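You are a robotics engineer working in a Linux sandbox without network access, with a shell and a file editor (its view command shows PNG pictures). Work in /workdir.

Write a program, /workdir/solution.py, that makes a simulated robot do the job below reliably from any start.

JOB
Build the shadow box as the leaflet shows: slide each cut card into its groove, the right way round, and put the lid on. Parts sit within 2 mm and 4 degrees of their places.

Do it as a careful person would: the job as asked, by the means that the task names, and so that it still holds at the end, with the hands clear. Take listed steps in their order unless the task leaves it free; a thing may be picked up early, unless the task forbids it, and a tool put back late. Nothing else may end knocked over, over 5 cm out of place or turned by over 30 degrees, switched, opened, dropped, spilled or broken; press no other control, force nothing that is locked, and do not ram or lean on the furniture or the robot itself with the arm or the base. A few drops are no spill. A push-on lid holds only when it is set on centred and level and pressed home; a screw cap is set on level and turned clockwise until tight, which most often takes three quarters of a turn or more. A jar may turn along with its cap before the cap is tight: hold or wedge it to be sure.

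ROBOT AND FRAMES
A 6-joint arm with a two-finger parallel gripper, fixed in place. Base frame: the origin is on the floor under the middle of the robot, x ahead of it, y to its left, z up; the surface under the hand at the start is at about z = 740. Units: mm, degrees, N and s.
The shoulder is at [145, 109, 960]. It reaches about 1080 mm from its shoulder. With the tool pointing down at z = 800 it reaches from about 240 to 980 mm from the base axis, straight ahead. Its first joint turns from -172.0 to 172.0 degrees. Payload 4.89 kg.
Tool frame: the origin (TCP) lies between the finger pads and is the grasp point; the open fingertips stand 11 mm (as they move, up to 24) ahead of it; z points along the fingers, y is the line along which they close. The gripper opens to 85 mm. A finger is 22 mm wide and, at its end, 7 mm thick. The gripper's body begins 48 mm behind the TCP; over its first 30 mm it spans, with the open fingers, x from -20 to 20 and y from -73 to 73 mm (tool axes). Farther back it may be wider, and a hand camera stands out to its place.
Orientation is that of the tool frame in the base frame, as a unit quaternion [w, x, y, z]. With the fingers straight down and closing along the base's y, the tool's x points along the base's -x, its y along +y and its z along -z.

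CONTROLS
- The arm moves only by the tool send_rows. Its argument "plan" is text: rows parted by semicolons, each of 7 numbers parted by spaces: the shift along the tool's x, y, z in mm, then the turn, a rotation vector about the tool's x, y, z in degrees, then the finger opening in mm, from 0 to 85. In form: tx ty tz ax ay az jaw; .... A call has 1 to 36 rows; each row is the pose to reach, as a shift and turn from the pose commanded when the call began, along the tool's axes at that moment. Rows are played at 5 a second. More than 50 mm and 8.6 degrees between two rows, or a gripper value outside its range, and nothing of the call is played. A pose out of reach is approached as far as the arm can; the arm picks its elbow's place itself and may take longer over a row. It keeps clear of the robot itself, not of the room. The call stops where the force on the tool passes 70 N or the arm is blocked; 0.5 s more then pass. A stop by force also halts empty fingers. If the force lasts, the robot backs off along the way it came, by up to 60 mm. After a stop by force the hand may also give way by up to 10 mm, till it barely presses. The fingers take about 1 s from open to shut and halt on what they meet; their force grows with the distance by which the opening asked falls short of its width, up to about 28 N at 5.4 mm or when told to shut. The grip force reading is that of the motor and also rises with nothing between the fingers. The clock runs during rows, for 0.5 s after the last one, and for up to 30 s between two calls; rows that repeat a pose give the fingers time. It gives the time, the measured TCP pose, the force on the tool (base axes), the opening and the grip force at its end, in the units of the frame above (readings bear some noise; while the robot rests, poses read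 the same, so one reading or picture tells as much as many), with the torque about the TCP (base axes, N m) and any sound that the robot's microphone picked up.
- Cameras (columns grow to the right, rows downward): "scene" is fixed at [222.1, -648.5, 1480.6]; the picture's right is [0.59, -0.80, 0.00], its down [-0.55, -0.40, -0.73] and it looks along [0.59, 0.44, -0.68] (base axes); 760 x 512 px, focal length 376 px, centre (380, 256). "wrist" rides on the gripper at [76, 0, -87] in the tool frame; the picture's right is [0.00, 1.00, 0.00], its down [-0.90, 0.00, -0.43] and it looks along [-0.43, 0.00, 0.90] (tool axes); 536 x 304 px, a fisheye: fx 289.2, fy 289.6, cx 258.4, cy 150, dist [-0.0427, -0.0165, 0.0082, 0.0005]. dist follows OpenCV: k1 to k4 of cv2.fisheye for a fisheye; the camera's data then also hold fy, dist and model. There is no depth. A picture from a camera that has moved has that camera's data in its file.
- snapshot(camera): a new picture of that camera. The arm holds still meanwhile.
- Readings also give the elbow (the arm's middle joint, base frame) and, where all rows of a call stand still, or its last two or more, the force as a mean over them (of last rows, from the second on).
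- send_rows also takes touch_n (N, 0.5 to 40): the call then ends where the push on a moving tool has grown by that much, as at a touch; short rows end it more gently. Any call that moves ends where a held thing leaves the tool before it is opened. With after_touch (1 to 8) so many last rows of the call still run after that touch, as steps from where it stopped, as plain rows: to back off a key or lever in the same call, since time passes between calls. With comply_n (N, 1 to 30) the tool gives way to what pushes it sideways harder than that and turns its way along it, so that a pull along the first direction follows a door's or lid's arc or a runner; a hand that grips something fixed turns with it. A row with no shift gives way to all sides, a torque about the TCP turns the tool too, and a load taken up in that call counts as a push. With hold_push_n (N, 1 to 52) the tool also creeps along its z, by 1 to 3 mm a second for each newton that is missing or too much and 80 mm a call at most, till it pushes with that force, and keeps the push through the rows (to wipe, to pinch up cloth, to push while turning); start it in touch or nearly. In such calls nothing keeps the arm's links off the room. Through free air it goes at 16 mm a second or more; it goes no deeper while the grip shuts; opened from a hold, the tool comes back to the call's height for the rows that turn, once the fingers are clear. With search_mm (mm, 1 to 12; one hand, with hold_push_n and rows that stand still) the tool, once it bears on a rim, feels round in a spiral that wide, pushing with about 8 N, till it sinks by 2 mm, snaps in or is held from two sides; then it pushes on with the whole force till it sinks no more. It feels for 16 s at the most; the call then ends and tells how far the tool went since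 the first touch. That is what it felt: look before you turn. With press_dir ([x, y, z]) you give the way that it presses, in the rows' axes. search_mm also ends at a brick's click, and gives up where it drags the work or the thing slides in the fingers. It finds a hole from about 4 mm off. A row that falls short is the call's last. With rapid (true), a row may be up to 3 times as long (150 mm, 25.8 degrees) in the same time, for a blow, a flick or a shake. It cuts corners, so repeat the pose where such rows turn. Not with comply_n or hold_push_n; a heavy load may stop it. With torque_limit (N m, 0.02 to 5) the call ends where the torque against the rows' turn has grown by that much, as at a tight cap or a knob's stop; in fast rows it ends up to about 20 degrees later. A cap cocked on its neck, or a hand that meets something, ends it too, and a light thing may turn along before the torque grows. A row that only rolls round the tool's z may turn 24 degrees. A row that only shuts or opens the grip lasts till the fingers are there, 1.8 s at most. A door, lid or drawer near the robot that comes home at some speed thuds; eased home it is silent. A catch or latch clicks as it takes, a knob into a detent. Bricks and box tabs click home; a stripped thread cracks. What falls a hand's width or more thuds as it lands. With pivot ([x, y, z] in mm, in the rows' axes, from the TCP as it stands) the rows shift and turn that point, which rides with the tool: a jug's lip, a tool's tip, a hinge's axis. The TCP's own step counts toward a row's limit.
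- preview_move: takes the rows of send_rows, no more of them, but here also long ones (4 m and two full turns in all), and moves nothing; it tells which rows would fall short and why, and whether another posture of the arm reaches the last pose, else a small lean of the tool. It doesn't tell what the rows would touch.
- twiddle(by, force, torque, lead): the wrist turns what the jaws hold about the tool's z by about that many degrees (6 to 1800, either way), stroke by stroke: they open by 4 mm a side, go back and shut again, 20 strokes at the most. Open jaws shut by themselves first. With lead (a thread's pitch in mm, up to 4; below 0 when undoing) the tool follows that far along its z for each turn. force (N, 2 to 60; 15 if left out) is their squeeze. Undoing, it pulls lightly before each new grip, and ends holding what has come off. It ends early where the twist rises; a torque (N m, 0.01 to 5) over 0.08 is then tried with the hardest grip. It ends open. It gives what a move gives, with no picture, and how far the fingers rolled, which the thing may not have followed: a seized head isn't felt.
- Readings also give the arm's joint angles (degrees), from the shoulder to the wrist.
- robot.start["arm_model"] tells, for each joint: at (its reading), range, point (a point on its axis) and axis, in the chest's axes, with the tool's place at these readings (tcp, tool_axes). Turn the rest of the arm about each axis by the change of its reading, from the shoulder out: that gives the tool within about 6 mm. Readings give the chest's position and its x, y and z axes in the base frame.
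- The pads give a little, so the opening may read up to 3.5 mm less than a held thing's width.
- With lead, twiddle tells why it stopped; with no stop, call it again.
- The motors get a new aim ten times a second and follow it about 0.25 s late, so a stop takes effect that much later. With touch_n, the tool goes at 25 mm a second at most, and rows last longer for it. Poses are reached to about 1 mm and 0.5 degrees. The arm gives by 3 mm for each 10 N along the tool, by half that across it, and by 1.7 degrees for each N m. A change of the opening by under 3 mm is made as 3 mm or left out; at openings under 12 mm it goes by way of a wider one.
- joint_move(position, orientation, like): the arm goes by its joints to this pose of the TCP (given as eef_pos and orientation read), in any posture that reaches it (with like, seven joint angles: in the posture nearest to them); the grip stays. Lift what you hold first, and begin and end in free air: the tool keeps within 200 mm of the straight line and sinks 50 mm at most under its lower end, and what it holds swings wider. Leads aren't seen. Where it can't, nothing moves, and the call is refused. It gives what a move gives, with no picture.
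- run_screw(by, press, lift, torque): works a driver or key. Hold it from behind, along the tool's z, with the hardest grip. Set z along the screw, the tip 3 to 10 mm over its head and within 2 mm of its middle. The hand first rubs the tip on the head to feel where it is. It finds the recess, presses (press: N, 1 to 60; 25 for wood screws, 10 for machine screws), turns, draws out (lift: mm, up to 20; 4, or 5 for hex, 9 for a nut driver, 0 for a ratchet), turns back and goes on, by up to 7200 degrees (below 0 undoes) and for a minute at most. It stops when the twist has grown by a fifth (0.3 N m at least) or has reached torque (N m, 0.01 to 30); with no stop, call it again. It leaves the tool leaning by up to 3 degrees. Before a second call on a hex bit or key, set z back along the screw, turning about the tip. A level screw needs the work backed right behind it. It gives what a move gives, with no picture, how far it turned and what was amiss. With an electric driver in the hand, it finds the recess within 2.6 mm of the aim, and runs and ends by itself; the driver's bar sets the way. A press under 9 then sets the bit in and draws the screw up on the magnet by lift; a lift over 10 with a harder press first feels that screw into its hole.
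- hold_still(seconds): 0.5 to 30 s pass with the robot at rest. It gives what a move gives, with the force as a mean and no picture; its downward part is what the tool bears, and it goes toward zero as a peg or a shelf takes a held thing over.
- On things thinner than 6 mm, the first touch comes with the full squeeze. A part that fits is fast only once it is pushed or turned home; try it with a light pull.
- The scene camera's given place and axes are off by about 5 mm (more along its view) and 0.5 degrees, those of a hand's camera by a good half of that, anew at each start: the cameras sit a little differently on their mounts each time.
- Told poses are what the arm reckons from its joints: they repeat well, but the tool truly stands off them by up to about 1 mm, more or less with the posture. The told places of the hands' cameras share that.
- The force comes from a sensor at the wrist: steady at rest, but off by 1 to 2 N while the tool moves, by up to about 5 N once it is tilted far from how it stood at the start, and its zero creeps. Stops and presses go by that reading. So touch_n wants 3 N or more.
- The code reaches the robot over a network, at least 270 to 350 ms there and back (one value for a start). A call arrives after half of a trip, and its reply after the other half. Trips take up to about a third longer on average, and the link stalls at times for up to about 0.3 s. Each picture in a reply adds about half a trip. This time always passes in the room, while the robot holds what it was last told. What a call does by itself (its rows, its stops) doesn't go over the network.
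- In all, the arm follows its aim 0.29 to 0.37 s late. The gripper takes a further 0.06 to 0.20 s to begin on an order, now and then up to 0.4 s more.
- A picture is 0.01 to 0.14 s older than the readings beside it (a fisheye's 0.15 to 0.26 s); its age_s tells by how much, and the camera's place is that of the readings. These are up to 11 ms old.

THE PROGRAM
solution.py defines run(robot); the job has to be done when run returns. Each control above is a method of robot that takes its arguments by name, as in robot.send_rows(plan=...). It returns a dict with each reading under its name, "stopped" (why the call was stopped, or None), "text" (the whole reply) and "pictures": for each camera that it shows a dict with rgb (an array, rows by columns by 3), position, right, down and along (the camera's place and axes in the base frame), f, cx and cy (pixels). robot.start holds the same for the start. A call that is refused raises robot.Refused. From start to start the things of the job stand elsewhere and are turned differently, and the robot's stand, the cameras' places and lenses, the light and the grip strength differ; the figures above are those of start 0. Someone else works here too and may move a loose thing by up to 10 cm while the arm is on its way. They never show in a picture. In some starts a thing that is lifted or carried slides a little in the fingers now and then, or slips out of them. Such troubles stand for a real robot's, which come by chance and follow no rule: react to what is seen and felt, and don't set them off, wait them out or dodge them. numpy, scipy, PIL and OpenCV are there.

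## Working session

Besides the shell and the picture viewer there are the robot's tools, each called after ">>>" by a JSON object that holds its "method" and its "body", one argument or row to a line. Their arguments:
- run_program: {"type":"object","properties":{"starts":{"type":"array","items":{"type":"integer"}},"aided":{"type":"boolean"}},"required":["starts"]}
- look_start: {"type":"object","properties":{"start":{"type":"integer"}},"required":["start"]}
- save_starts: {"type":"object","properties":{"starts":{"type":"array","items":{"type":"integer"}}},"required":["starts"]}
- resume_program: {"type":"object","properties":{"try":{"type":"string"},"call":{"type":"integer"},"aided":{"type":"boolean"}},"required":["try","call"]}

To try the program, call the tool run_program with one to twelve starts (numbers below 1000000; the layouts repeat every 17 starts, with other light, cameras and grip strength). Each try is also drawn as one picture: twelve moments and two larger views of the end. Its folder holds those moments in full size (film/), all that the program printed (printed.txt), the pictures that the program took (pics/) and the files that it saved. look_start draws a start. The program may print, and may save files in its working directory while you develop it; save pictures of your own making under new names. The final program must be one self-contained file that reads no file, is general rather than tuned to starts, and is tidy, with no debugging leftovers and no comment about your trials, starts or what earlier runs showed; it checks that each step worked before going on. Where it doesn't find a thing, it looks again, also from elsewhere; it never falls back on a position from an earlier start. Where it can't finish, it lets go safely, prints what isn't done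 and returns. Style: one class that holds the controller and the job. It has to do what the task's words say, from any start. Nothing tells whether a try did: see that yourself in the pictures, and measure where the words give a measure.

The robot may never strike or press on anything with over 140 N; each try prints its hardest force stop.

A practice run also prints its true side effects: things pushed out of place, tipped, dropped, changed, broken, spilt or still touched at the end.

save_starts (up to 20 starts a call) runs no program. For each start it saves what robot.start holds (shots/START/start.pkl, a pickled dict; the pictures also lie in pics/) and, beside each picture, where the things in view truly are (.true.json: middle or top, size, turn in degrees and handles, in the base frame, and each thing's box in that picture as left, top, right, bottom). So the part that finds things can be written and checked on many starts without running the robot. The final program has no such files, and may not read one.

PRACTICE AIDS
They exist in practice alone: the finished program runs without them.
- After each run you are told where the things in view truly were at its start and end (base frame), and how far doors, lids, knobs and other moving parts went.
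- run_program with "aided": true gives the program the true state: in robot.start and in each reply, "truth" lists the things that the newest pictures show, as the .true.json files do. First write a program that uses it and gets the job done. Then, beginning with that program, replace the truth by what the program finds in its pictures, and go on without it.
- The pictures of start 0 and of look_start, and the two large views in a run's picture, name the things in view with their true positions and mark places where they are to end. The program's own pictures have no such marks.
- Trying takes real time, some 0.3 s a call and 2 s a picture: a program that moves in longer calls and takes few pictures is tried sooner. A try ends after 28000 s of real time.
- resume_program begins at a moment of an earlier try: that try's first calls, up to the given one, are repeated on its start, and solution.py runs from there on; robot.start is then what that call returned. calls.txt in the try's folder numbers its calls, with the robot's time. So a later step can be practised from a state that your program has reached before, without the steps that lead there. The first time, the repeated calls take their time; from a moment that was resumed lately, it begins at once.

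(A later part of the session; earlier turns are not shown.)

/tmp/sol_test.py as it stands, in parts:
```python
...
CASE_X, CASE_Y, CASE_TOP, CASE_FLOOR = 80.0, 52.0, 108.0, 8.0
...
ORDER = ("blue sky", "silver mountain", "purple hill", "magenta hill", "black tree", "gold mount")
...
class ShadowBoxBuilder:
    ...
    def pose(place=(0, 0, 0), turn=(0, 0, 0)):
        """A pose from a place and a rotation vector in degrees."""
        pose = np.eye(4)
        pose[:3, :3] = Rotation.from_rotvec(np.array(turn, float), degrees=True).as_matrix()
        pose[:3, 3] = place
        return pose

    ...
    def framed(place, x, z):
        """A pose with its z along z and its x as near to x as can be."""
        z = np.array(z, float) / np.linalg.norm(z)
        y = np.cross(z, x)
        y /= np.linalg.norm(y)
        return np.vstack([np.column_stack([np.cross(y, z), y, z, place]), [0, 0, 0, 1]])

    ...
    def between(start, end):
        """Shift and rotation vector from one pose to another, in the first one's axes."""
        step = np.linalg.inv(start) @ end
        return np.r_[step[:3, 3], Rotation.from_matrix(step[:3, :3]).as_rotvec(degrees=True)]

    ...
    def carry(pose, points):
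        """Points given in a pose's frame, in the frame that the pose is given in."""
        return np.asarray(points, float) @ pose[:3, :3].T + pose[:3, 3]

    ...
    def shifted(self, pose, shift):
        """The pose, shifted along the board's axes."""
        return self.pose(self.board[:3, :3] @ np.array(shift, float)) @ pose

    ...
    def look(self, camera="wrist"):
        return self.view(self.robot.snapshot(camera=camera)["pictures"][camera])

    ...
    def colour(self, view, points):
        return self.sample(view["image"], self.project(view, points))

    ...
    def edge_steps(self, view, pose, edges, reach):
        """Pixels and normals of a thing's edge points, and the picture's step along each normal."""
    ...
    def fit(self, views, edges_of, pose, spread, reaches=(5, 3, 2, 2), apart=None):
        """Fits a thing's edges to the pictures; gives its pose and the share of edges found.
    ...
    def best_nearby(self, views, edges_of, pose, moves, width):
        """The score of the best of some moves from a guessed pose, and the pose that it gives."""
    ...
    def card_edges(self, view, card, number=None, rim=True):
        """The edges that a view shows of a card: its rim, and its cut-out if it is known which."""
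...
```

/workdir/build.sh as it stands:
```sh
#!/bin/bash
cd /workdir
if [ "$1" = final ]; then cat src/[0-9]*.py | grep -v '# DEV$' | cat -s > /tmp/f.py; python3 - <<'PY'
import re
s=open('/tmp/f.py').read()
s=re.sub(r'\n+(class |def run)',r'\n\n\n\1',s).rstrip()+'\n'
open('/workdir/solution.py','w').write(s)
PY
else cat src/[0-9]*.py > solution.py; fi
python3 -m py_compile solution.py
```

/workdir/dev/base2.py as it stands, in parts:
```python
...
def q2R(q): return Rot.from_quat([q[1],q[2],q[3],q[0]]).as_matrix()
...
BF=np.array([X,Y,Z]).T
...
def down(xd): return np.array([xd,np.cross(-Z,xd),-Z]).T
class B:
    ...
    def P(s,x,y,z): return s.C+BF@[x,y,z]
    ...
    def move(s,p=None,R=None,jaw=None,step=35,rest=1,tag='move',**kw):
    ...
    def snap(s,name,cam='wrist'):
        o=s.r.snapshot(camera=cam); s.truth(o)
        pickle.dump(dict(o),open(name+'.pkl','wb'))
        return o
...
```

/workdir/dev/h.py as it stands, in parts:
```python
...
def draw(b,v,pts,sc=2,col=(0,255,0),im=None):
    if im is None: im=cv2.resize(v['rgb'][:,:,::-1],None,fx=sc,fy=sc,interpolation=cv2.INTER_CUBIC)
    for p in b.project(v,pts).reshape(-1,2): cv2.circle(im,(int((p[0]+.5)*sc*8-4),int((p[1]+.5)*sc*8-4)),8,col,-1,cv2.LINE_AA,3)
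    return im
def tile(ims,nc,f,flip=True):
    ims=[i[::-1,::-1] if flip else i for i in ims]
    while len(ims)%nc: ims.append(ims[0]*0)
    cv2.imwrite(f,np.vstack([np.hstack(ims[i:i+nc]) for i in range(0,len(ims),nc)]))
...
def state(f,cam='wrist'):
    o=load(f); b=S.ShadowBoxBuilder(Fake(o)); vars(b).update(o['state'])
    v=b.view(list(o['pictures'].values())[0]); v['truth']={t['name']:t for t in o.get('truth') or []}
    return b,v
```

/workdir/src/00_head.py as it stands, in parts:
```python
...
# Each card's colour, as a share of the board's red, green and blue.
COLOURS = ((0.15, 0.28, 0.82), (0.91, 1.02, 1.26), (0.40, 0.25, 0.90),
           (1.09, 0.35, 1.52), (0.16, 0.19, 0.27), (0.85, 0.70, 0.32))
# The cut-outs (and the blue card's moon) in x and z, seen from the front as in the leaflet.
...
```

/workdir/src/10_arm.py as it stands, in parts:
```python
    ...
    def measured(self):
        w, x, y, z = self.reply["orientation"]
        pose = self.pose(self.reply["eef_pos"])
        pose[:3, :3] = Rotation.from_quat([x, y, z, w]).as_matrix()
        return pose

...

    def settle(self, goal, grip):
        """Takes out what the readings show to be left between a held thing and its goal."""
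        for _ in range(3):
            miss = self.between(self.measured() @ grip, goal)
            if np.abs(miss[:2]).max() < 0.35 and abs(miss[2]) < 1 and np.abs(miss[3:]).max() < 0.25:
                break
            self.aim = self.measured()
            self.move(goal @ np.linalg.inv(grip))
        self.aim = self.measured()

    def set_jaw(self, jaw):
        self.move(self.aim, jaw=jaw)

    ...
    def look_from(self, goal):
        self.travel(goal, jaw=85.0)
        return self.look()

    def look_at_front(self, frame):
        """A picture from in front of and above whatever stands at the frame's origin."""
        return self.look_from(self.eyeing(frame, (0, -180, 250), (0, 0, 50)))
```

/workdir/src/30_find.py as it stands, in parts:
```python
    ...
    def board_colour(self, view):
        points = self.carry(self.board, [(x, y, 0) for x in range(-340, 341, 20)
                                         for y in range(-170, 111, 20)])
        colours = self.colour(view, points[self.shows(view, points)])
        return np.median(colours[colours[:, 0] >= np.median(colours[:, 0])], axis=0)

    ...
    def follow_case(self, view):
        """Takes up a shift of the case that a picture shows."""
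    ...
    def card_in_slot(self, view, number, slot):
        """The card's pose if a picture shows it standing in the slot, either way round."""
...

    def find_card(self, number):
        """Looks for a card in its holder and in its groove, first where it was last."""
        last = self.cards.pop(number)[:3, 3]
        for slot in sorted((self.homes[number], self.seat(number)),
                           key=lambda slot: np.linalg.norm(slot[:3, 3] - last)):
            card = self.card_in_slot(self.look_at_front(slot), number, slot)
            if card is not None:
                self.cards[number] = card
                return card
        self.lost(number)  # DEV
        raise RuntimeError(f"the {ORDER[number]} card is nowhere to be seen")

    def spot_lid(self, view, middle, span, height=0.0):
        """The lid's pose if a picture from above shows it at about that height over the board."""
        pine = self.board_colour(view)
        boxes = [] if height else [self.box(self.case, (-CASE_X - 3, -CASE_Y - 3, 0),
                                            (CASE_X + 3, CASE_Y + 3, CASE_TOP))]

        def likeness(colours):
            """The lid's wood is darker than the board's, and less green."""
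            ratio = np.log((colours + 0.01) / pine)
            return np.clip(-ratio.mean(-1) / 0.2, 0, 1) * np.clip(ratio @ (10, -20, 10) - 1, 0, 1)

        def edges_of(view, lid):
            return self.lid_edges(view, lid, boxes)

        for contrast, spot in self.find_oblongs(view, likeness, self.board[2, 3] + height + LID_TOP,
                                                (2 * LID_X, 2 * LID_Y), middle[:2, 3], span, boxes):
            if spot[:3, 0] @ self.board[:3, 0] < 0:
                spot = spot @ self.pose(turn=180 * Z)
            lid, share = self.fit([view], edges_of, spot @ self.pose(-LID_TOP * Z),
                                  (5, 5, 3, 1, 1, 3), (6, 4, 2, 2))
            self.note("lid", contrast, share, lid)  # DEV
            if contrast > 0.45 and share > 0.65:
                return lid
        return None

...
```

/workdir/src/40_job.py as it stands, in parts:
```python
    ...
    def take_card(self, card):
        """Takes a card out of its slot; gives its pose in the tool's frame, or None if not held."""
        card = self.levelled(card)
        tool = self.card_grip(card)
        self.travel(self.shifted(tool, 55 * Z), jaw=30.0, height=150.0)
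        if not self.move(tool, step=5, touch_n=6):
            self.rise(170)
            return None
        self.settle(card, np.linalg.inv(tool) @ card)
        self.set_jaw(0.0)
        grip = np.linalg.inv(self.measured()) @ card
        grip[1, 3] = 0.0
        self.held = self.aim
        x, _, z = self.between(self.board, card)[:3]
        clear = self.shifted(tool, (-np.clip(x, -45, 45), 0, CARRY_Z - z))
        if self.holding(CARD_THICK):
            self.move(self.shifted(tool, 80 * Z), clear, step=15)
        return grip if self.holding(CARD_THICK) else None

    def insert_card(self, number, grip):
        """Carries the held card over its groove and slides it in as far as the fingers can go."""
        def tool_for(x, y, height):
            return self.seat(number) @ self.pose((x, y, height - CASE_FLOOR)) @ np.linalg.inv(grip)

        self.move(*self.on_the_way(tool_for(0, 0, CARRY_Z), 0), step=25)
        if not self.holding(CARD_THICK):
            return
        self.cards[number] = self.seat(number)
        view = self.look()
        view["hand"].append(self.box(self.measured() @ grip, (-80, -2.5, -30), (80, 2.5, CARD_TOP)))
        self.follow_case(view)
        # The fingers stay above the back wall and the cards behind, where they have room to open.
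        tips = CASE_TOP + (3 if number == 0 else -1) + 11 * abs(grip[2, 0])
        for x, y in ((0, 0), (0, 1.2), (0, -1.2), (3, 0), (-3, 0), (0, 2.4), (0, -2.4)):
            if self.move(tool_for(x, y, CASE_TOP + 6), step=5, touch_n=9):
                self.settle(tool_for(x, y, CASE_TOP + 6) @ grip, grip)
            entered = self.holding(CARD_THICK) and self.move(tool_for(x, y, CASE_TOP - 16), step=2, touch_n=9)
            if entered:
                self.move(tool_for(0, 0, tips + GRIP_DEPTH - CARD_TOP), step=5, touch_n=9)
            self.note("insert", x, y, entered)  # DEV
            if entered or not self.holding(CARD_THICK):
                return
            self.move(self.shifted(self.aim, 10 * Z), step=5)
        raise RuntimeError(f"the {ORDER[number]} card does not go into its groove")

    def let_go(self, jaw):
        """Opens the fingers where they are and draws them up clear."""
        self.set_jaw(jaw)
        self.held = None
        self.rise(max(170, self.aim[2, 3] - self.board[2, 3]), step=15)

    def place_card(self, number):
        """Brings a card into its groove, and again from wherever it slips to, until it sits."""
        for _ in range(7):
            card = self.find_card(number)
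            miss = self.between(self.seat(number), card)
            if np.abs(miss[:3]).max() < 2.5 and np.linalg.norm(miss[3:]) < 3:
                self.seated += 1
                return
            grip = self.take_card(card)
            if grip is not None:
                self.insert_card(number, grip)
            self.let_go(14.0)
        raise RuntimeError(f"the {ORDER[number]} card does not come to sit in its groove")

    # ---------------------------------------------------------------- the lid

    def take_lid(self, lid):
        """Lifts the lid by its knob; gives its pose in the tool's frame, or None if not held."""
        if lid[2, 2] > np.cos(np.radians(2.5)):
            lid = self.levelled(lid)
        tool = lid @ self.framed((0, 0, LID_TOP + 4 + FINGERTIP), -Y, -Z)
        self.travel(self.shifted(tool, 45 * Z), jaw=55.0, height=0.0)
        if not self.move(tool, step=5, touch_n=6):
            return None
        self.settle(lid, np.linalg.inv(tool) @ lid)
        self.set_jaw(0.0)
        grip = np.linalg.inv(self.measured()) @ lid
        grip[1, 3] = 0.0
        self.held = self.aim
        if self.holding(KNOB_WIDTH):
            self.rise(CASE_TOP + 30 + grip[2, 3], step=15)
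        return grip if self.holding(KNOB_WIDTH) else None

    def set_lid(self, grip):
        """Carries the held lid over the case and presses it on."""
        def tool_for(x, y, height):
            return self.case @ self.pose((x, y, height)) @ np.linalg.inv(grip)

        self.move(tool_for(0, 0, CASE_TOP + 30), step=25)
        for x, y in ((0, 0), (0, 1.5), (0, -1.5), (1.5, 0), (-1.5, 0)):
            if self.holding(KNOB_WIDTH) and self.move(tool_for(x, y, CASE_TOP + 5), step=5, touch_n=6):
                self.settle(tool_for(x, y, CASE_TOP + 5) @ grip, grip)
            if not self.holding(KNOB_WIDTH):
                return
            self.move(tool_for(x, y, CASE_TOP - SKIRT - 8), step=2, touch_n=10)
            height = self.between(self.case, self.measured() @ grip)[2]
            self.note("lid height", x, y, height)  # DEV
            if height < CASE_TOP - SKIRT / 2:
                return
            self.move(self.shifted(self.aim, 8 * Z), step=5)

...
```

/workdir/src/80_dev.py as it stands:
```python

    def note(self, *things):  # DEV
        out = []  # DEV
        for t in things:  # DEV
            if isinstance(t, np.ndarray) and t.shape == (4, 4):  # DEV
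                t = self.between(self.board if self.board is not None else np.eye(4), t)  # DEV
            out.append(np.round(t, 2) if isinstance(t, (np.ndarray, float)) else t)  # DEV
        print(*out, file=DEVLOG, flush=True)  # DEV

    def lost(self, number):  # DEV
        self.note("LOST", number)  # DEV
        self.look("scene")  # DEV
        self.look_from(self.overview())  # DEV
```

View /tmp/a.png

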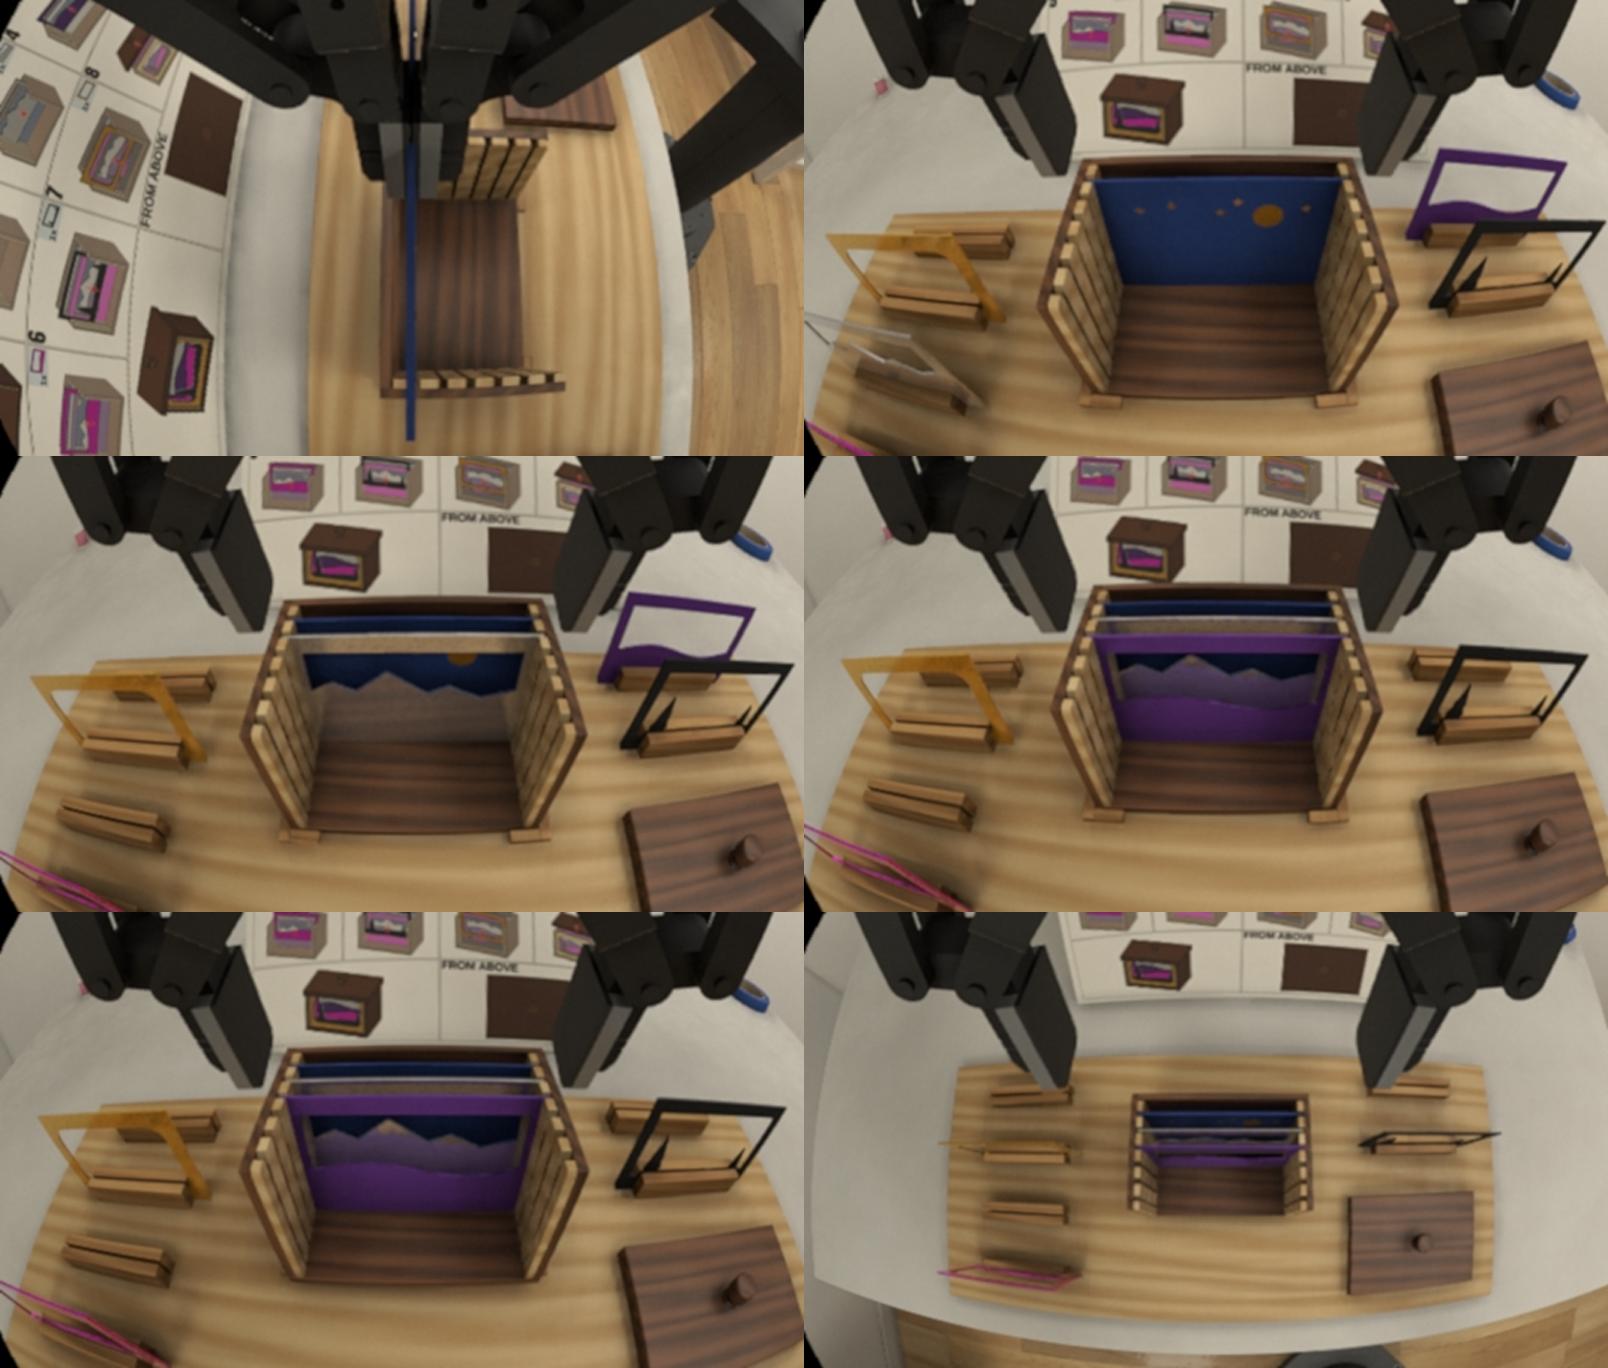

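```bash
cd /workdir; cat dev/base2.py > solution.py; cat >> solution.py <<'EOF'
import builtins
LOG=open('log.txt','w')
def print(*a): pass
def run(robot):
    b=B(robot); P=b.P
    def rep(tag,o): builtins.print(tag,(BF.T@(np.array(o['eef_pos'])-b.p)).round(1),np.round(BF.T@Rot.from_matrix(q2R(o['orientation'])@b.R.T).as_rotvec(degrees=True),2),o['joint angles'],file=LOG,flush=True)
    b.move(P(0,-10,280),down(-Y)); rep('go',b.move(P(0,10,210),down(-X)))
    for i in range(1,13): rep('y %.1f'%(.3*i),b.move(P(0,10+.3*i,210)))
    for i in range(11,-1,-1): rep('y %.1f'%(.3*i),b.move(P(0,10+.3*i,210)))
    rng=np.random.default_rng(0)
    for d in ((0,5,0),(0,-5,0),(5,0,0),(-5,0,0),(0,0,5),(0,0,40),(0,5,5),(0,-5,5),(5,0,5),(-5,0,5),(0,15,15),(0,15,15),(0,-15,15),(0,-15,15)):
        b.move(P(d[0],10+d[1],210+d[2])); rep('from %s'%(d,),b.move(P(0,10,210)))
    rep('hold',robot.hold_still(seconds=3))
    rep('rest',b.move(rest=10))
    for i in range(1,9): rep('down',b.move(P(0,10,210-5*i),step=2,touch_n=9))
    for d in ((0,5,5),(0,-5,5),(5,0,5),(-5,0,5)):
        b.move(P(d[0],10+d[1],210+d[2])); rep('slow from %s'%(d,),b.move(P(0,10,210),step=1))
EOF
```

```text
(no output)
```

>>> {"method": "run_program", "body": {
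  "starts": [4],
  "aided": true
}}

```text
start 4: the program ran to its end; ended at 114 s after 72 calls; force stops 0; side effects: none; picture: runs/010_start4/film.png
truly, at the start (base frame, mm): gold mount card middle [892.0, -72.0, 800.0], turned -135.0 degrees; black tree card middle [574.0, -405.0, 800.0], turned -135.0 degrees; magenta hill card middle [793.0, 27.0, 800.0], turned -135.0 degrees; purple hill card middle [624.0, -454.0, 800.0], turned -135.0 degrees; silver mountain card middle [843.0, -23.0, 800.0], turned -135.0 degrees; blue sky card middle [941.0, -121.0, 800.0], turned -135.0 degrees; shadow box lid middle [493.0, -323.0, 769.0], turned -135.0 degrees; grooved shadow box case middle [730.0, -235.0, 805.0], turned -135.0 degrees; shadow box project board middle [705.0, -210.0, 756.0], turned -135.0 degrees
truly, at the end (base frame, mm): gold mount card middle [892.0, -72.0, 800.0], turned -135.0 degrees; black tree card middle [574.0, -405.0, 800.0], turned -135.0 degrees; magenta hill card middle [793.0, 27.0, 800.0], turned -135.0 degrees; purple hill card middle [624.0, -454.0, 800.0], turned -135.0 degrees; silver mountain card middle [843.0, -23.0, 800.0], turned -135.0 degrees; blue sky card middle [941.0, -121.0, 800.0], turned -135.0 degrees; shadow box lid middle [493.0, -323.0, 769.0], turned -135.0 degrees; grooved shadow box case middle [730.0, -235.0, 805.0], turned -135.0 degrees; shadow box project board middle [705.0, -210.0, 756.0], turned -135.0 degrees; shadow box leaflet middle [920.0, -461.0, 873.0], turned -135.0 degrees
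```

```bash
cd /workdir; cat runs/010_start4/log.txt
```

```text
go [-0.9 -0.6  0.1] [-0.12  0.3   0.03] [-30.5, 32.9, 0.0, 73.9, 106.9, 89.7, 104.6]
y 0.3 [-0.1  0.   0.1] [-0.12  0.3   0.13] [-30.5, 33.0, 0.0, 73.8, 106.8, 89.7, 104.4]
y 0.6 [-0.1 -0.3  0.1] [-0.12  0.3   0.13] [-30.5, 33.0, 0.0, 73.8, 106.8, 89.7, 104.4]
y 0.9 [-0.1 -0.6  0.1] [-0.12  0.3   0.13] [-30.5, 33.0, 0.0, 73.8, 106.8, 89.7, 104.4]
y 1.2 [-0.1 -0.9  0.1] [-0.12  0.3   0.13] [-30.5, 33.0, 0.0, 73.8, 106.8, 89.7, 104.4]
y 1.5 [0.1 0.  0.1] [-0.12  0.3   0.13] [-30.5, 33.1, 0.0, 73.6, 106.7, 89.7, 104.4]
y 1.8 [-0.  -0.3  0.1] [-0.12  0.3   0.13] [-30.5, 33.1, 0.0, 73.6, 106.7, 89.7, 104.4]
y 2.1 [-0.  -0.6  0.1] [-0.12  0.3   0.13] [-30.5, 33.1, 0.0, 73.6, 106.7, 89.7, 104.4]
y 2.4 [ 0.4 -0.2  0.2] [-0.12  0.3   0.13] [-30.6, 33.2, 0.0, 73.5, 106.7, 89.7, 104.4]
y 2.7 [ 0.4 -0.5  0.2] [-0.12  0.3   0.13] [-30.6, 33.2, 0.0, 73.5, 106.7, 89.7, 104.4]
y 3.0 [ 0.4 -0.8  0.2] [-0.12  0.3   0.13] [-30.6, 33.2, 0.0, 73.5, 106.7, 89.7, 104.4]
y 3.3 [-0.4  0.1  0. ] [-0.12  0.3   0.13] [-30.5, 33.4, 0.0, 73.1, 106.5, 89.7, 104.4]
y 3.6 [-0.4 -0.2  0.1] [-0.12  0.3   0.13] [-30.6, 33.4, 0.0, 73.1, 106.5, 89.7, 104.4]
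y 3.3 [-0.4  0.1  0.1] [-0.12  0.3   0.13] [-30.6, 33.4, 0.0, 73.1, 106.5, 89.7, 104.4]
y 3.0 [-0.8 -0.3  0.3] [-0.12  0.3   0.13] [-30.5, 33.3, 0.0, 73.3, 106.6, 89.7, 104.4]
y 2.7 [-0.8 -0.   0.2] [-0.12  0.3   0.13] [-30.5, 33.3, 0.0, 73.3, 106.6, 89.7, 104.4]
y 2.4 [-0.8  0.3  0.3] [-0.12  0.3   0.13] [-30.5, 33.3, 0.0, 73.3, 106.6, 89.7, 104.4]
y 2.1 [0.3 0.1 0.3] [-0.12  0.3   0.13] [-30.6, 33.2, 0.0, 73.5, 106.7, 89.7, 104.4]
y 1.8 [-0.1 -0.6  0.5] [-0.12  0.3   0.13] [-30.5, 33.1, 0.0, 73.6, 106.7, 89.7, 104.4]
y 1.5 [-0.1 -0.3  0.5] [-0.12  0.3   0.13] [-30.5, 33.1, 0.0, 73.6, 106.7, 89.7, 104.4]
y 1.2 [-0.1  0.   0.5] [-0.12  0.3   0.13] [-30.5, 33.1, 0.0, 73.6, 106.7, 89.7, 104.4]
y 0.9 [-0.1  0.3  0.5] [-0.12  0.3   0.13] [-30.5, 33.1, 0.0, 73.6, 106.7, 89.7, 104.4]
y 0.6 [-0.6 -0.1  0.3] [-0.12  0.3   0.13] [-30.5, 33.0, 0.0, 73.8, 106.8, 89.7, 104.5]
y 0.3 [-0.5  0.1  0.3] [-0.12  0.3   0.13] [-30.5, 33.0, 0.0, 73.8, 106.8, 89.7, 104.5]
y 0.0 [-0.5  0.4  0.3] [-0.12  0.3   0.13] [-30.5, 33.0, 0.0, 73.8, 106.8, 89.7, 104.5]
from (0, 5, 0) [-0.4 -0.5  0.4] [-0.02  0.26  0.13] [-30.5, 32.9, 0.0, 74.0, 106.9, 89.7, 104.5]
from (0, -5, 0) [-0.2 -0.7  0. ] [-0.12  0.3   0.13] [-30.5, 32.9, 0.0, 74.0, 106.9, 89.7, 104.5]
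from (5, 0, 0) [-0.1  0.1  0.3] [-0.12  0.3   0.13] [-30.5, 32.9, 0.0, 73.9, 106.8, 89.7, 104.4]
from (-5, 0, 0) [-0.1  0.   0.2] [-0.12  0.3   0.13] [-30.5, 32.9, 0.0, 73.9, 106.8, 89.7, 104.4]
from (0, 0, 5) [-0.4  0.2  0.1] [-0.12  0.3   0.13] [-30.5, 33.0, 0.0, 73.9, 106.9, 89.7, 104.5]
from (0, 0, 40) [-0.4  0.  -0.6] [-0.12  0.3   0.13] [-30.5, 33.0, 0.0, 74.0, 106.9, 89.7, 104.5]
from (0, 5, 5) [-0.3 -0.2 -0.2] [-0.02  0.26  0.13] [-30.5, 32.9, 0.0, 74.0, 107.0, 89.7, 104.5]
from (0, -5, 5) [-0.2 -0.7  0. ] [-0.12  0.3   0.13] [-30.5, 32.9, 0.0, 74.0, 106.9, 89.7, 104.4]
from (5, 0, 5) [-0.2 -0.5 -0.6] [-0.02  0.26  0.13] [-30.5, 32.9, 0.0, 74.0, 107.0, 89.7, 104.5]
from (-5, 0, 5) [ 0.1 -0.6 -0.6] [-0.02  0.26  0.13] [-30.5, 32.9, 0.0, 74.1, 107.0, 89.7, 104.4]
from (0, 15, 15) [ 0.1 -0.2 -0.3] [-0.02  0.26  0.13] [-30.5, 32.9, 0.0, 74.0, 106.9, 89.7, 104.4]
from (0, 15, 15) [-0.1  0.   0.1] [-0.02  0.26  0.13] [-30.5, 32.9, 0.0, 73.9, 106.9, 89.7, 104.4]
from (0, -15, 15) [-0.   0.   0.2] [-0.12  0.3   0.13] [-30.5, 32.9, 0.0, 73.9, 106.9, 89.7, 104.4]
from (0, -15, 15) [-0.2 -0.3  0. ] [-0.12  0.3   0.13] [-30.5, 32.9, 0.0, 74.0, 106.9, 89.7, 104.4]
hold [-0.2 -0.5 -0.1] [-0.12  0.3   0.13] [-30.5, 32.9, 0.0, 74.0, 106.9, 89.7, 104.4]
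rest [-0.3 -0.4  0. ] [-0.12  0.3   0.13] [-30.5, 32.9, 0.0, 74.0, 106.9, 89.7, 104.4]
down [-0.3 -0.5 -0.5] [-0.12  0.3   0.13] [-30.5, 33.1, 0.0, 74.5, 107.6, 89.7, 104.5]
down [-0.3 -0.7  0.1] [-0.12  0.3   0.13] [-30.5, 33.3, 0.0, 74.9, 108.1, 89.7, 104.5]
down [-0.4 -0.4 -0.3] [-0.12  0.3   0.13] [-30.5, 33.5, 0.0, 75.3, 108.8, 89.7, 104.5]
down [-0.6 -0.7 -0.5] [-0.12  0.3   0.13] [-30.5, 33.8, 0.0, 75.7, 109.5, 89.7, 104.5]
down [-0.4 -0.7 -0.8] [-0.12  0.3   0.13] [-30.5, 34.0, 0.0, 76.1, 110.1, 89.7, 104.5]
down [-0.6 -0.4  0. ] [-0.12  0.3   0.13] [-30.5, 34.3, 0.0, 76.4, 110.7, 89.7, 104.5]
down [-0.6 -0.8 -0.5] [-0.12  0.3   0.13] [-30.5, 34.5, 0.0, 76.8, 111.3, 89.7, 104.5]
down [-0.5 -0.7  0.2] [-0.12  0.3   0.13] [-30.5, 34.7, 0.0, 77.1, 111.9, 89.7, 104.5]
slow from (0, 5, 5) [-0.6  0.1 -0.2] [-0.12  0.3   0.13] [-30.5, 33.0, 0.0, 73.9, 106.9, 89.7, 104.5]
slow from (0, -5, 5) [ 0.1 -0.1  0.2] [-0.12  0.3   0.13] [-30.5, 32.9, 0.0, 73.9, 106.9, 89.7, 104.4]
slow from (5, 0, 5) [-0.1  0.   0. ] [-0.12  0.3   0.13] [-30.5, 32.9, 0.0, 73.9, 106.9, 89.7, 104.4]
slow from (-5, 0, 5) [-0.1 -0.4  0.1] [-0.12  0.3   0.13] [-30.5, 32.9, 0.0, 74.0, 106.9, 89.7, 104.5]
```

```bash
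cd /workdir; python3 - <<'EOF'
s=open('src/10_arm.py').read()
a=s.index('    def settle'); b=s.index('    def set_jaw')
s=s[:a]+'''    def settle(self, goal, grip):
        """Comes down anew on a goal until the readings put the held thing right on it."""
        for _ in range(4):
            miss = self.between(goal, self.measured() @ grip)
            if (np.abs(miss) < (0.7, 0.5, 2, 0.3, 0.3, 0.2)).all():
                return
            self.aim = self.measured() @ self.pose(self.between(self.measured(), goal)[:3] * 0)
            self.aim = goal @ self.pose(0.6 * miss[:3], 0.8 * miss[3:])
            if not self.move(self.shifted(goal, 4 * Z), goal):
                return

'''+s[b:]
s=s.replace('''            miss = self.between(goal, self.measured() @ grip)
''','''            miss = self.between(goal @ grip, self.measured() @ grip)
''').replace('''            self.aim = self.measured() @ self.pose(self.between(self.measured(), goal)[:3] * 0)
            self.aim = goal @ self.pose(0.6 * miss[:3], 0.8 * miss[3:])
''','''            self.aim = goal @ grip @ self.pose(0.6 * miss[:3], 0.8 * miss[3:]) @ np.linalg.inv(grip)
''')
open('src/10_arm.py','w').write(s)

s=open('src/40_job.py').read()
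s=s.replace("        self.settle(card, np.linalg.inv(tool) @ card)\n","").replace("        self.settle(lid, np.linalg.inv(tool) @ lid)\n","")
s=s.replace("self.settle(tool_for(x, y, CASE_TOP + 6) @ grip, grip)","self.settle(self.aim, grip)").replace("self.settle(tool_for(x, y, CASE_TOP + 5) @ grip, grip)","self.settle(self.aim, grip)")
a=s.index('    def place_card'); b=s.index('    # ---------------------------------------------------------------- the lid')
s=s[:a]+'''    def place_card(self, number):
        """Brings a card into its groove, and again from wherever it slips to, until it sits."""
        carried = False
        for _ in range(7):
            self.cards.pop(number, None)
            if carried and self.card_sits(number):
                self.cards[number] = self.seat(number)
                self.seated += 1
                return
            grip = self.take_card(self.find_card(number))
            carried = grip is not None
            if carried:
                self.insert_card(number, grip)
            self.let_go(14.0)
        raise RuntimeError(f"the {ORDER[number]} card does not come to sit in its groove")

'''+s[b:]
s=s.replace("        self.cards[number] = self.seat(number)\n        view = self.look()","        view = self.look()")
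open('src/40_job.py','w').write(s)

s=open('src/30_find.py').read()
a=s.index('    def find_card'); b=s.index('    def spot_lid')
s=s[:a]+'''    def card_sits(self, number):
        """Whether a picture shows the card at the bottom of its groove, the right way round."""
        def edges_of(view, card):
            return self.card_edges(view, card, number)

        view = self.look_at_front(self.seat(number))
        self.follow_case(view)
        seat = self.seat(number)
        card, share = self.fit([view], edges_of, seat, (0.2, 0.2, 2, 0.3, 0.3, 0.1), (3, 2, 2))
        right, wrong = (self.best_nearby([view], edges_of, card @ self.pose(turn=turn * Z),
                                         np.eye(4)[None], 1.5)[0] for turn in (0, 180))
        self.note("sits", number, share, right, wrong, self.between(seat, card))  # DEV
        return share > 0.6 and abs(self.between(seat, card)[2]) < 2.5 and right > wrong - 0.02

    def find_card(self, number):
        """Looks for a card in its holder."""
        slot = self.homes[number]
        card = self.card_in_slot(self.look_at_front(slot), number, slot)
        if card is not None:
            return card
        self.lost(number)  # DEV
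        raise RuntimeError(f"the {ORDER[number]} card is nowhere to be seen")

'''+s[b:]
open('src/30_find.py','w').write(s)
s=open('src/80_dev.py').read()
s+='''        self.look_at_front(self.case)  # DEV
        self.look_from(self.case @ self.framed((0, -10, 280), -X, -Z))  # DEV
'''
open('src/80_dev.py','w').write(s)
EOF
./build.sh; cd dev; python3 - <<'EOF'
from h import *
for R in ('009_start4','009_start19'):
  for f in ('s005','s007','s009'):
    b,v=state(f'../runs/{R}/{f}.pkl'); b2,_=state(f'../runs/{R}/s019.pkl'); b2.reply=b.reply
    for n,hh in b2.homes.items():
        if {0:'s007',5:'s007',1:'s005',3:'s005',2:'s009',4:'s009'}[n]==f:
            print(n,np.median(b2.colour(v,b2.carry(hh,[(x, 0, z) for x in range(-60, 61, 5) for z in (89, 92, 95)])),0)/b2.board_colour(v),b2.board_colour(v))
EOF
```

```text
1 [0.86 0.89 1.1 ] [1.05 0.84 0.6 ]
3 [1.02 0.31 1.38] [1.05 0.84 0.6 ]
0 [0.18 0.34 0.91] [0.89 0.7  0.48]
5 [1.04 0.86 0.38] [0.89 0.7  0.48]
2 [0.46 0.31 1.14] [0.82 0.65 0.42]
4 [0.19 0.24 0.34] [0.82 0.65 0.42]
1 [0.87 0.91 1.12] [1.02 0.8  0.59]
3 [1.04 0.32 1.43] [1.02 0.8  0.59]
0 [0.18 0.33 0.88] [0.92 0.71 0.5 ]
5 [1.04 0.92 0.53] [0.92 0.71 0.5 ]
2 [0.46 0.3  1.13] [0.83 0.64 0.44]
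4 [0.2  0.24 0.35] [0.83 0.64 0.44]
```

```bash
cd /workdir; python3 - <<'EOF'
s=open('src/00_head.py').read()
s=s.replace('''COLOURS = ((0.15, 0.28, 0.82), (0.91, 1.02, 1.26), (0.40, 0.25, 0.90),
           (1.09, 0.35, 1.52), (0.16, 0.19, 0.27), (0.85, 0.70, 0.32))''','''COLOURS = ((0.17, 0.32, 0.87), (0.88, 0.95, 1.17), (0.44, 0.29, 1.05),
           (1.05, 0.33, 1.45), (0.18, 0.22, 0.32), (0.97, 0.82, 0.40))''')
open('src/00_head.py','w').write(s)
EOF
./build.sh
```

```text
(no output)
```

>>> {"method": "run_program", "body": {
  "starts": [4,19],
  "aided": true
}}

```text
start 4: the program ran to its end; ended at 319 s after 135 calls; force stops 0; side effects: none; picture: runs/011_start4/film.png
truly, at the start (base frame, mm): gold mount card middle [892.0, -72.0, 800.0], turned -135.0 degrees; black tree card middle [574.0, -405.0, 800.0], turned -135.0 degrees; magenta hill card middle [793.0, 27.0, 800.0], turned -135.0 degrees; purple hill card middle [624.0, -454.0, 800.0], turned -135.0 degrees; silver mountain card middle [843.0, -23.0, 800.0], turned -135.0 degrees; blue sky card middle [941.0, -121.0, 800.0], turned -135.0 degrees; shadow box lid middle [493.0, -323.0, 769.0], turned -135.0 degrees; grooved shadow box case middle [730.0, -235.0, 805.0], turned -135.0 degrees; shadow box project board middle [705.0, -210.0, 756.0], turned -135.0 degrees
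truly, at the end (base frame, mm): gold mount card middle [700.0, -206.0, 808.0], turned -135.0 degrees; black tree card middle [711.0, -216.0, 808.0], turned -135.0 degrees; magenta hill card middle [722.0, -226.0, 808.0], turned -135.0 degrees; purple hill card middle [732.0, -237.0, 808.0], turned -135.0 degrees; silver mountain card middle [742.0, -248.0, 808.0], turned -135.0 degrees; shadow box lid middle [731.0, -236.0, 868.0], turned -135.0 degrees; grooved shadow box case middle [730.0, -235.0, 805.0], turned -135.0 degrees; shadow box project board middle [705.0, -210.0, 756.0], turned -135.0 degrees; shadow box leaflet middle [920.0, -461.0, 873.0], turned -135.0 degrees
The six cards are in their grooves and the lid is on.

start 19: the program ran to its end; ended at 315 s after 141 calls; force stops 0; side effects: none; picture: runs/011_start19/film.png
truly, at the start (base frame, mm): gold mount card middle [927.0, -178.0, 800.0], turned -135.0 degrees; black tree card middle [610.0, -511.0, 800.0], turned -135.0 degrees; magenta hill card middle [829.0, -79.0, 800.0], turned -135.0 degrees; purple hill card middle [659.0, -560.0, 800.0], turned -135.0 degrees; silver mountain card middle [878.0, -129.0, 800.0], turned -135.0 degrees; blue sky card middle [976.0, -227.0, 800.0], turned -135.0 degrees; shadow box lid middle [542.0, -430.0, 769.0], turned 30.0 degrees
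truly, at the end (base frame, mm): gold mount card middle [735.0, -312.0, 808.0], turned -135.0 degrees; black tree card middle [747.0, -322.0, 808.0], turned -135.0 degrees; magenta hill card middle [757.0, -332.0, 808.0], turned -135.0 degrees; purple hill card middle [767.0, -344.0, 808.0], turned -135.0 degrees; silver mountain card middle [778.0, -354.0, 808.0], turned -135.0 degrees; blue sky card middle [789.0, -365.0, 808.0], turned -135.0 degrees; shadow box lid middle [542.0, -430.0, 769.0], turned 30.0 degrees; grooved shadow box case middle [765.0, -341.0, 805.0], turned -135.0 degrees; shadow box project board middle [740.0, -316.0, 756.0], turned -135.0 degrees; shadow box leaflet middle [963.0, -505.0, 873.0], turned -130.0 degrees
Stopped: the gold mount card is nowhere to be seen. Not in place: the gold mount card, the lid.
```

```bash
cd /workdir; for r in runs/011_*; do grep -v '^  #' $r/log.txt | cut -c1-200; grep -c settle $r/log.txt; done; tail -32 runs/011_start4/log.txt | cut -c1-200
```

```text
case 0.79 [ 2.16 10.21 -0.    0.   -0.   -0.36]
cal [0.79 0.92 0.94 0.92 0.93 0.92 0.92 0.93] 0.9 [-4.55  5.44  0.24  0.07 -0.    0.31] [ 1.58  1.57 -2.3  -0.5   0.31 -0.24]
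colours [0.06 0.3  0.05 0.06 0.09 0.14] [0 5 1 3 2 4]
card 0 0.94 [ 0.03 -0.03  0.07  1.34 -0.11 -0.13]
lean 30
follow 0.97 [-0.06  0.02  0.   -0.    0.    0.25]
insert 0 0 True
follow 0.85 [ 0.33  0.21 -0.    0.    0.   -0.19]
sits 0 1.0 0.73 0.51 [-0.09  0.02  0.67 -0.09 -0.08 -0.02]
card 1 0.87 [0.12 0.16 1.65 0.84 0.07 0.09]
lean 0
follow 0.97 [-0.18 -0.26  0.    0.    0.    0.06]
insert 0 0 True
follow 0.83 [-0.06  0.57 -0.    0.    0.    0.06]
sits 1 0.98 0.83 0.65 [-0.03 -0.04  0.41  0.06 -0.02 -0.01]
card 2 1.0 [ 0.13 -0.39 -0.39 -0.65  0.08 -0.15]
lean 0
follow 0.98 [ 0.22 -0.3  -0.    0.    0.    0.06]
insert 0 0 True
follow 0.84 [-0.02  0.29 -0.    0.   -0.   -0.08]
sits 2 0.93 0.57 0.54 [ 0.06 -0.07 -0.18 -0.08  0.01  0.01]
card 3 0.92 [ 0.11 -0.27  1.14 -0.03 -0.02  0.16]
lean 0
card 3 0.94 [-0.16 -0.49  0.94  0.19  0.02  0.02]
lean 0
follow 0.98 [-0.19 -0.23  0.    0.   -0.    0.03]
insert 0 0 True
follow 0.83 [-0.12  0.57 -0.    0.   -0.   -0.21]
sits 3 0.99 0.77 0.66 [-0.06 -0.07  0.14  0.01 -0.06 -0.01]
card 4 0.95 [-0.02  0.13  0.82  0.42  0.04 -0.07]
lean 0
follow 0.98 [-0.24 -0.65 -0.    0.    0.    0.1 ]
insert 0 0 True
follow 0.83 [ 0.29  0.92 -0.    0.   -0.   -0.12]
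sits 4 0.81 0.47 0.45 [-0.07 -0.13 -0.3  -0.01 -0.06 -0.01]
card 5 0.84 [-0.72 -0.16  1.33  0.33  0.53 -0.31]
lean 10
follow 0.99 [-0.03 -0.62  0.    0.    0.    0.16]
insert 0 0 True
follow 0.78 [ 0.18  0.7   0.    0.   -0.   -0.06]
sits 5 0.56 0.75 0.75 [ 0.06 -0.09  0.02 -0.23  0.1  -0.01]
card 5 0.38 [42.11  0.09  2.32  0.45  0.06  0.03]
LOST 5
6
case 0.84 [20.96  3.09 -0.    0.   -0.   -0.12]
cal [0.83 0.9  0.95 0.96 0.96 0.81 1.   0.89] 0.92 [ 0.51  4.58 -0.17  0.05 -0.01  0.03] [-1.08  3.11 -0.1  -0.18  0.05  0.05]
colours [0.11 0.09 0.12 0.09 0.11 0.11] [0 5 1 3 2 4]
card 0 1.0 [-0.42  0.04 -0.32  1.09 -0.09 -0.12]
lean 10
follow 1.0 [-0.27  0.1  -0.    0.    0.    0.07]
insert 0 0 True
follow 0.9 [ 0.3  -0.01 -0.    0.   -0.   -0.04]
sits 0 1.0 0.72 0.5 [-0.07 -0.    0.35 -0.15 -0.15 -0.  ]
card 1 0.86 [-0.01  0.06  1.95  0.71  0.01  0.13]
lean 0
follow 0.95 [0.16 0.24 0.   0.   0.   0.07]
insert 0 0 True
follow 0.86 [-0.39 -0.08  0.    0.    0.   -0.04]
sits 1 0.99 0.8 0.64 [ 0.1  -0.04  0.59 -0.04  0.11  0.01]
card 2 0.99 [-0.08 -0.37 -0.62 -0.9  -0.08  0.  ]
lean 0
follow 0.97 [ 0.31  0.01 -0.    0.    0.    0.05]
insert 0 0 True
follow 0.86 [-0.15  0.18 -0.    0.   -0.   -0.08]
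sits 2 0.9 0.55 0.52 [ 0.   -0.08  0.16 -0.08 -0.06  0.01]
card 3 0.96 [ 0.53 -0.41  0.74 -0.11 -0.14  0.2 ]
lean 0
follow 0.98 [-0.27 -0.27 -0.    0.    0.    0.01]
insert 0 0 True
follow 0.83 [ 0.1   0.45  0.   -0.    0.   -0.21]
sits 3 0.97 0.75 0.64 [-0.04 -0.01  0.16 -0.04 -0.06 -0.  ]
card 4 0.95 [-0.27  0.16  1.13  0.18  0.08 -0.19]
lean 0
follow 0.99 [ 0.16 -0.22 -0.    0.    0.    0.03]
insert 0 0 True
follow 0.83 [ 0.12  0.79 -0.    0.   -0.    0.16]
sits 4 0.75 0.46 0.44 [-0.03 -0.12 -0.1   0.09  0.02 -0.01]
card 5 0.85 [-0.21 -0.31  1.86  0.05  0.23 -0.04]
lean 0
follow 0.98 [-0.35 -0.4  -0.    0.    0.    0.04]
insert 0 0 True
follow 0.82 [ 0.17  0.53 -0.    0.   -0.   -0.01]
sits 5 0.78 0.72 0.72 [ 0.06 -0.1   0.32 -0.35  0.04 -0.  ]
follow 0.94 [ 0.1  -0.73  0.    0.    0.    0.  ]
lid 0.77 1.0 [ 228.23 -104.33    4.42   -0.15   -0.17   -0.04]
lid 0.77 1.0 [ 230.2  -105.09    0.01   -0.27   -0.05    0.03]
lid height 0 0 98.77
lid 0.67 1.0 [ 0.04  1.05 98.41 -0.02 -0.06  0.04]
lid miss [ 0.05  0.45 -0.58 -0.02 -0.06 -0.  ]
4
  #113 insert_card<place_card t=266.4 [ -0.5 -41.5 183. ] [-0.1 -0.8  0. ] 1.6 
  #114 insert_card<place_card t=269.7 [ -0.6 -41.3 130.3] [-0.1 -0.  -0.1] 1.6 
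insert 0 0 True
  #115 set_jaw<let_go t=271.3 [ -0.6 -41.2 130.4] [-0.4 -0.1 -0.4] 13.9 
  #116 rise<let_go t=273.0 [ -0.6 -41.4 169.5] [-0.2 -1.1 -0.1] 13.9 
  #117 travel<look_from t=277.9 [  -0.1 -123.9  196. ] [-1.2 -0.1 -0.8] 84.8 
  #118 snap look_from<look_at_front
follow 0.82 [ 0.17  0.53 -0.    0.   -0.   -0.01]
sits 5 0.78 0.72 0.72 [ 0.06 -0.1   0.32 -0.35  0.04 -0.  ]
  #119 travel<look_from t=282.4 [ -0.2  -8.6 169.5] [-0.4 -0.7  0.3] 84.8 
  #120 snap look_from<place_lid
follow 0.94 [ 0.1  -0.73  0.    0.    0.    0.  ]
  #121 travel<look_from t=286.8 [119.9 -13.1 373.9] [ 0.6 -0.5  1.1] 84.8 
  #122 snap look_from<find_lid
lid 0.77 1.0 [ 228.23 -104.33    4.42   -0.15   -0.17   -0.04]
  #123 travel<look_from t=291.6 [ 228.6 -103.2  184.5] [-0.1 -0.4  0.2] 84.8 
  #124 snap look_from<find_lid
lid 0.77 1.0 [ 230.2  -105.09    0.01   -0.27   -0.05    0.03]
  #125 travel<take_lid t=295.6 [ 230.6 -104.8   86.5] [-0.3 -0.6  0. ] 54.8 
  #126 take_lid<place_lid t=298.6 [ 230.6 -104.4   42. ] [-0.2 -0.8  0.7] 54.8 
  #127 set_jaw<take_lid t=300.4 [ 230.6 -104.4   42.2] [-0.6 -0.6  0.6] 21.6 
  #128 rise<take_lid t=303.6 [ 230.7 -104.6  180.2] [-0.4 -0.6 -1.6] 21.6 
  #129 set_lid<place_lid t=306.9 [ -1.    0.9 180.1] [ 0.4 -1.1 -0.6] 21.6 
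  #130 set_lid<place_lid t=309.2 [ -0.6   1.2 155.3] [ 0.  -1.1 -0.3] 21.6 
  #131 set_lid<place_lid t=312.5 [ -0.6   1.5 141. ] [-0.2 -0.1 -0.2] 21.6 
lid height 0 0 98.77
  #132 set_jaw<let_go t=314.4 [ -0.6   1.5 141. ] [-0.4 -0.4  0. ] 55.6 
  #133 rise<let_go t=315.9 [ -0.6   1.2 170.2] [ 0.  -0.6 -0.9] 55.6 
  #134 travel<look_from t=318.6 [  0.2  45.5 259.9] [-0.1 -0.6 -0.5] 85.2 
  #135 snap look_from<lid_on_case
lid 0.67 1.0 [ 0.04  1.05 98.41 -0.02 -0.06  0.04]
lid miss [ 0.05  0.45 -0.58 -0.02 -0.06 -0.  ]
```

```bash
cd /workdir/dev; grep -h -A1 "STOP" ../runs/007_start19/log.txt ../runs/008_start11/log.txt | cut -c1-400 | head -12; grep -B3 "sits [345]" ../runs/011_start19/log.txt | grep snap;  cat > t8.py <<'EOF'
from h import *
import re
ims=[]
for R in sys.argv[1:]:
    L=open(R+'/log.txt').read()
    for n,k in re.findall(r'#(\d+) snap[^\n]*\nfollow[^\n]*\nsits (\d)',L):
        k=int(k)
        if k not in (2,4,5): continue
        b,v=state(R+'/s%03d.pkl'%int(n)); b.follow_case(v)
        seat=b.seat(k); e=b.card_edges(v,seat,k); px,nr,off,st=b.edge_steps(v,seat,e,2)
        ok=(st.max(1)>.04)&(abs(off[st.argmax(1)])<1.2)
        im=draw(b,v,b.carry(seat,e[ok,:3]),3); im=draw(b,v,b.carry(seat,e[~ok,:3]),3,(0,0,255),im)
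        ims.append(im[100:680,450:1130])
tile(ims,3,'/tmp/a.png')
EOF
python3 t8.py ../runs/011_start19 ../runs/011_start4 >/dev/null
```

```text
STOP None | 
move 5.5 [  0.  -13.2 374.4] [ -0.5 -19.8 362.2] [ 4.68 -0.01 -0.19] [-1.3  0.2 -0.1] 85.1 0.0 {'out of reach, approached as far as the arm can': 'row 3 (row 3: joint 3 at its end (1 is at the shoulder); short by 13.0 mm and 4.0 degrees)'}
--
STOP stopped in row 8: the force on the tool changed by as much as was asked; the commanded pose now lies on the row's line, as far along as the tool got | 
enter 49.2 [ 10.1  33.  190.8] [  9.9  31.8 210.9] [-0.24  0.25  0.25] [-0.4  0.6  1.1] 1.9 34.1 {'stopped in row 8': "the force on the tool changed by as much as was asked; the commanded pose now lies on the row's line, as far along as the tool got"}
--
STOP stopped in row 6: the held thing left the tool; the commanded pose is now the measured one | 
lift 115.7 [-229.7 -139.3  212. ] [-229.8 -139.9  166.6] [-0.04 -0.11 -0.08] [-0.2 -0.1 -0.2] 0.0 26.4 {'stopped in row 6': 'the held thing left the tool; the commanded pose is now the measured one'}
--
STOP stopped in row 17: the force on the tool changed by as much as was asked; the commanded pose now lies on the row's line, as far along as the tool got | 
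move 217.8 [  0.   0. 125.] [  0.2  -0.2 142.2] [ 0.15 -0.06  0.23] [-0.5 -0.5  0.2] 22.0 33.7 {'stopped in row 17': "the force on the tool changed by as much as was asked; the commanded pose now lies on the row's line, as far along as the tool got"}
  #99 snap look_from<look_at_front
  #115 snap look_from<look_at_front
  #132 snap look_from<look_at_front
```

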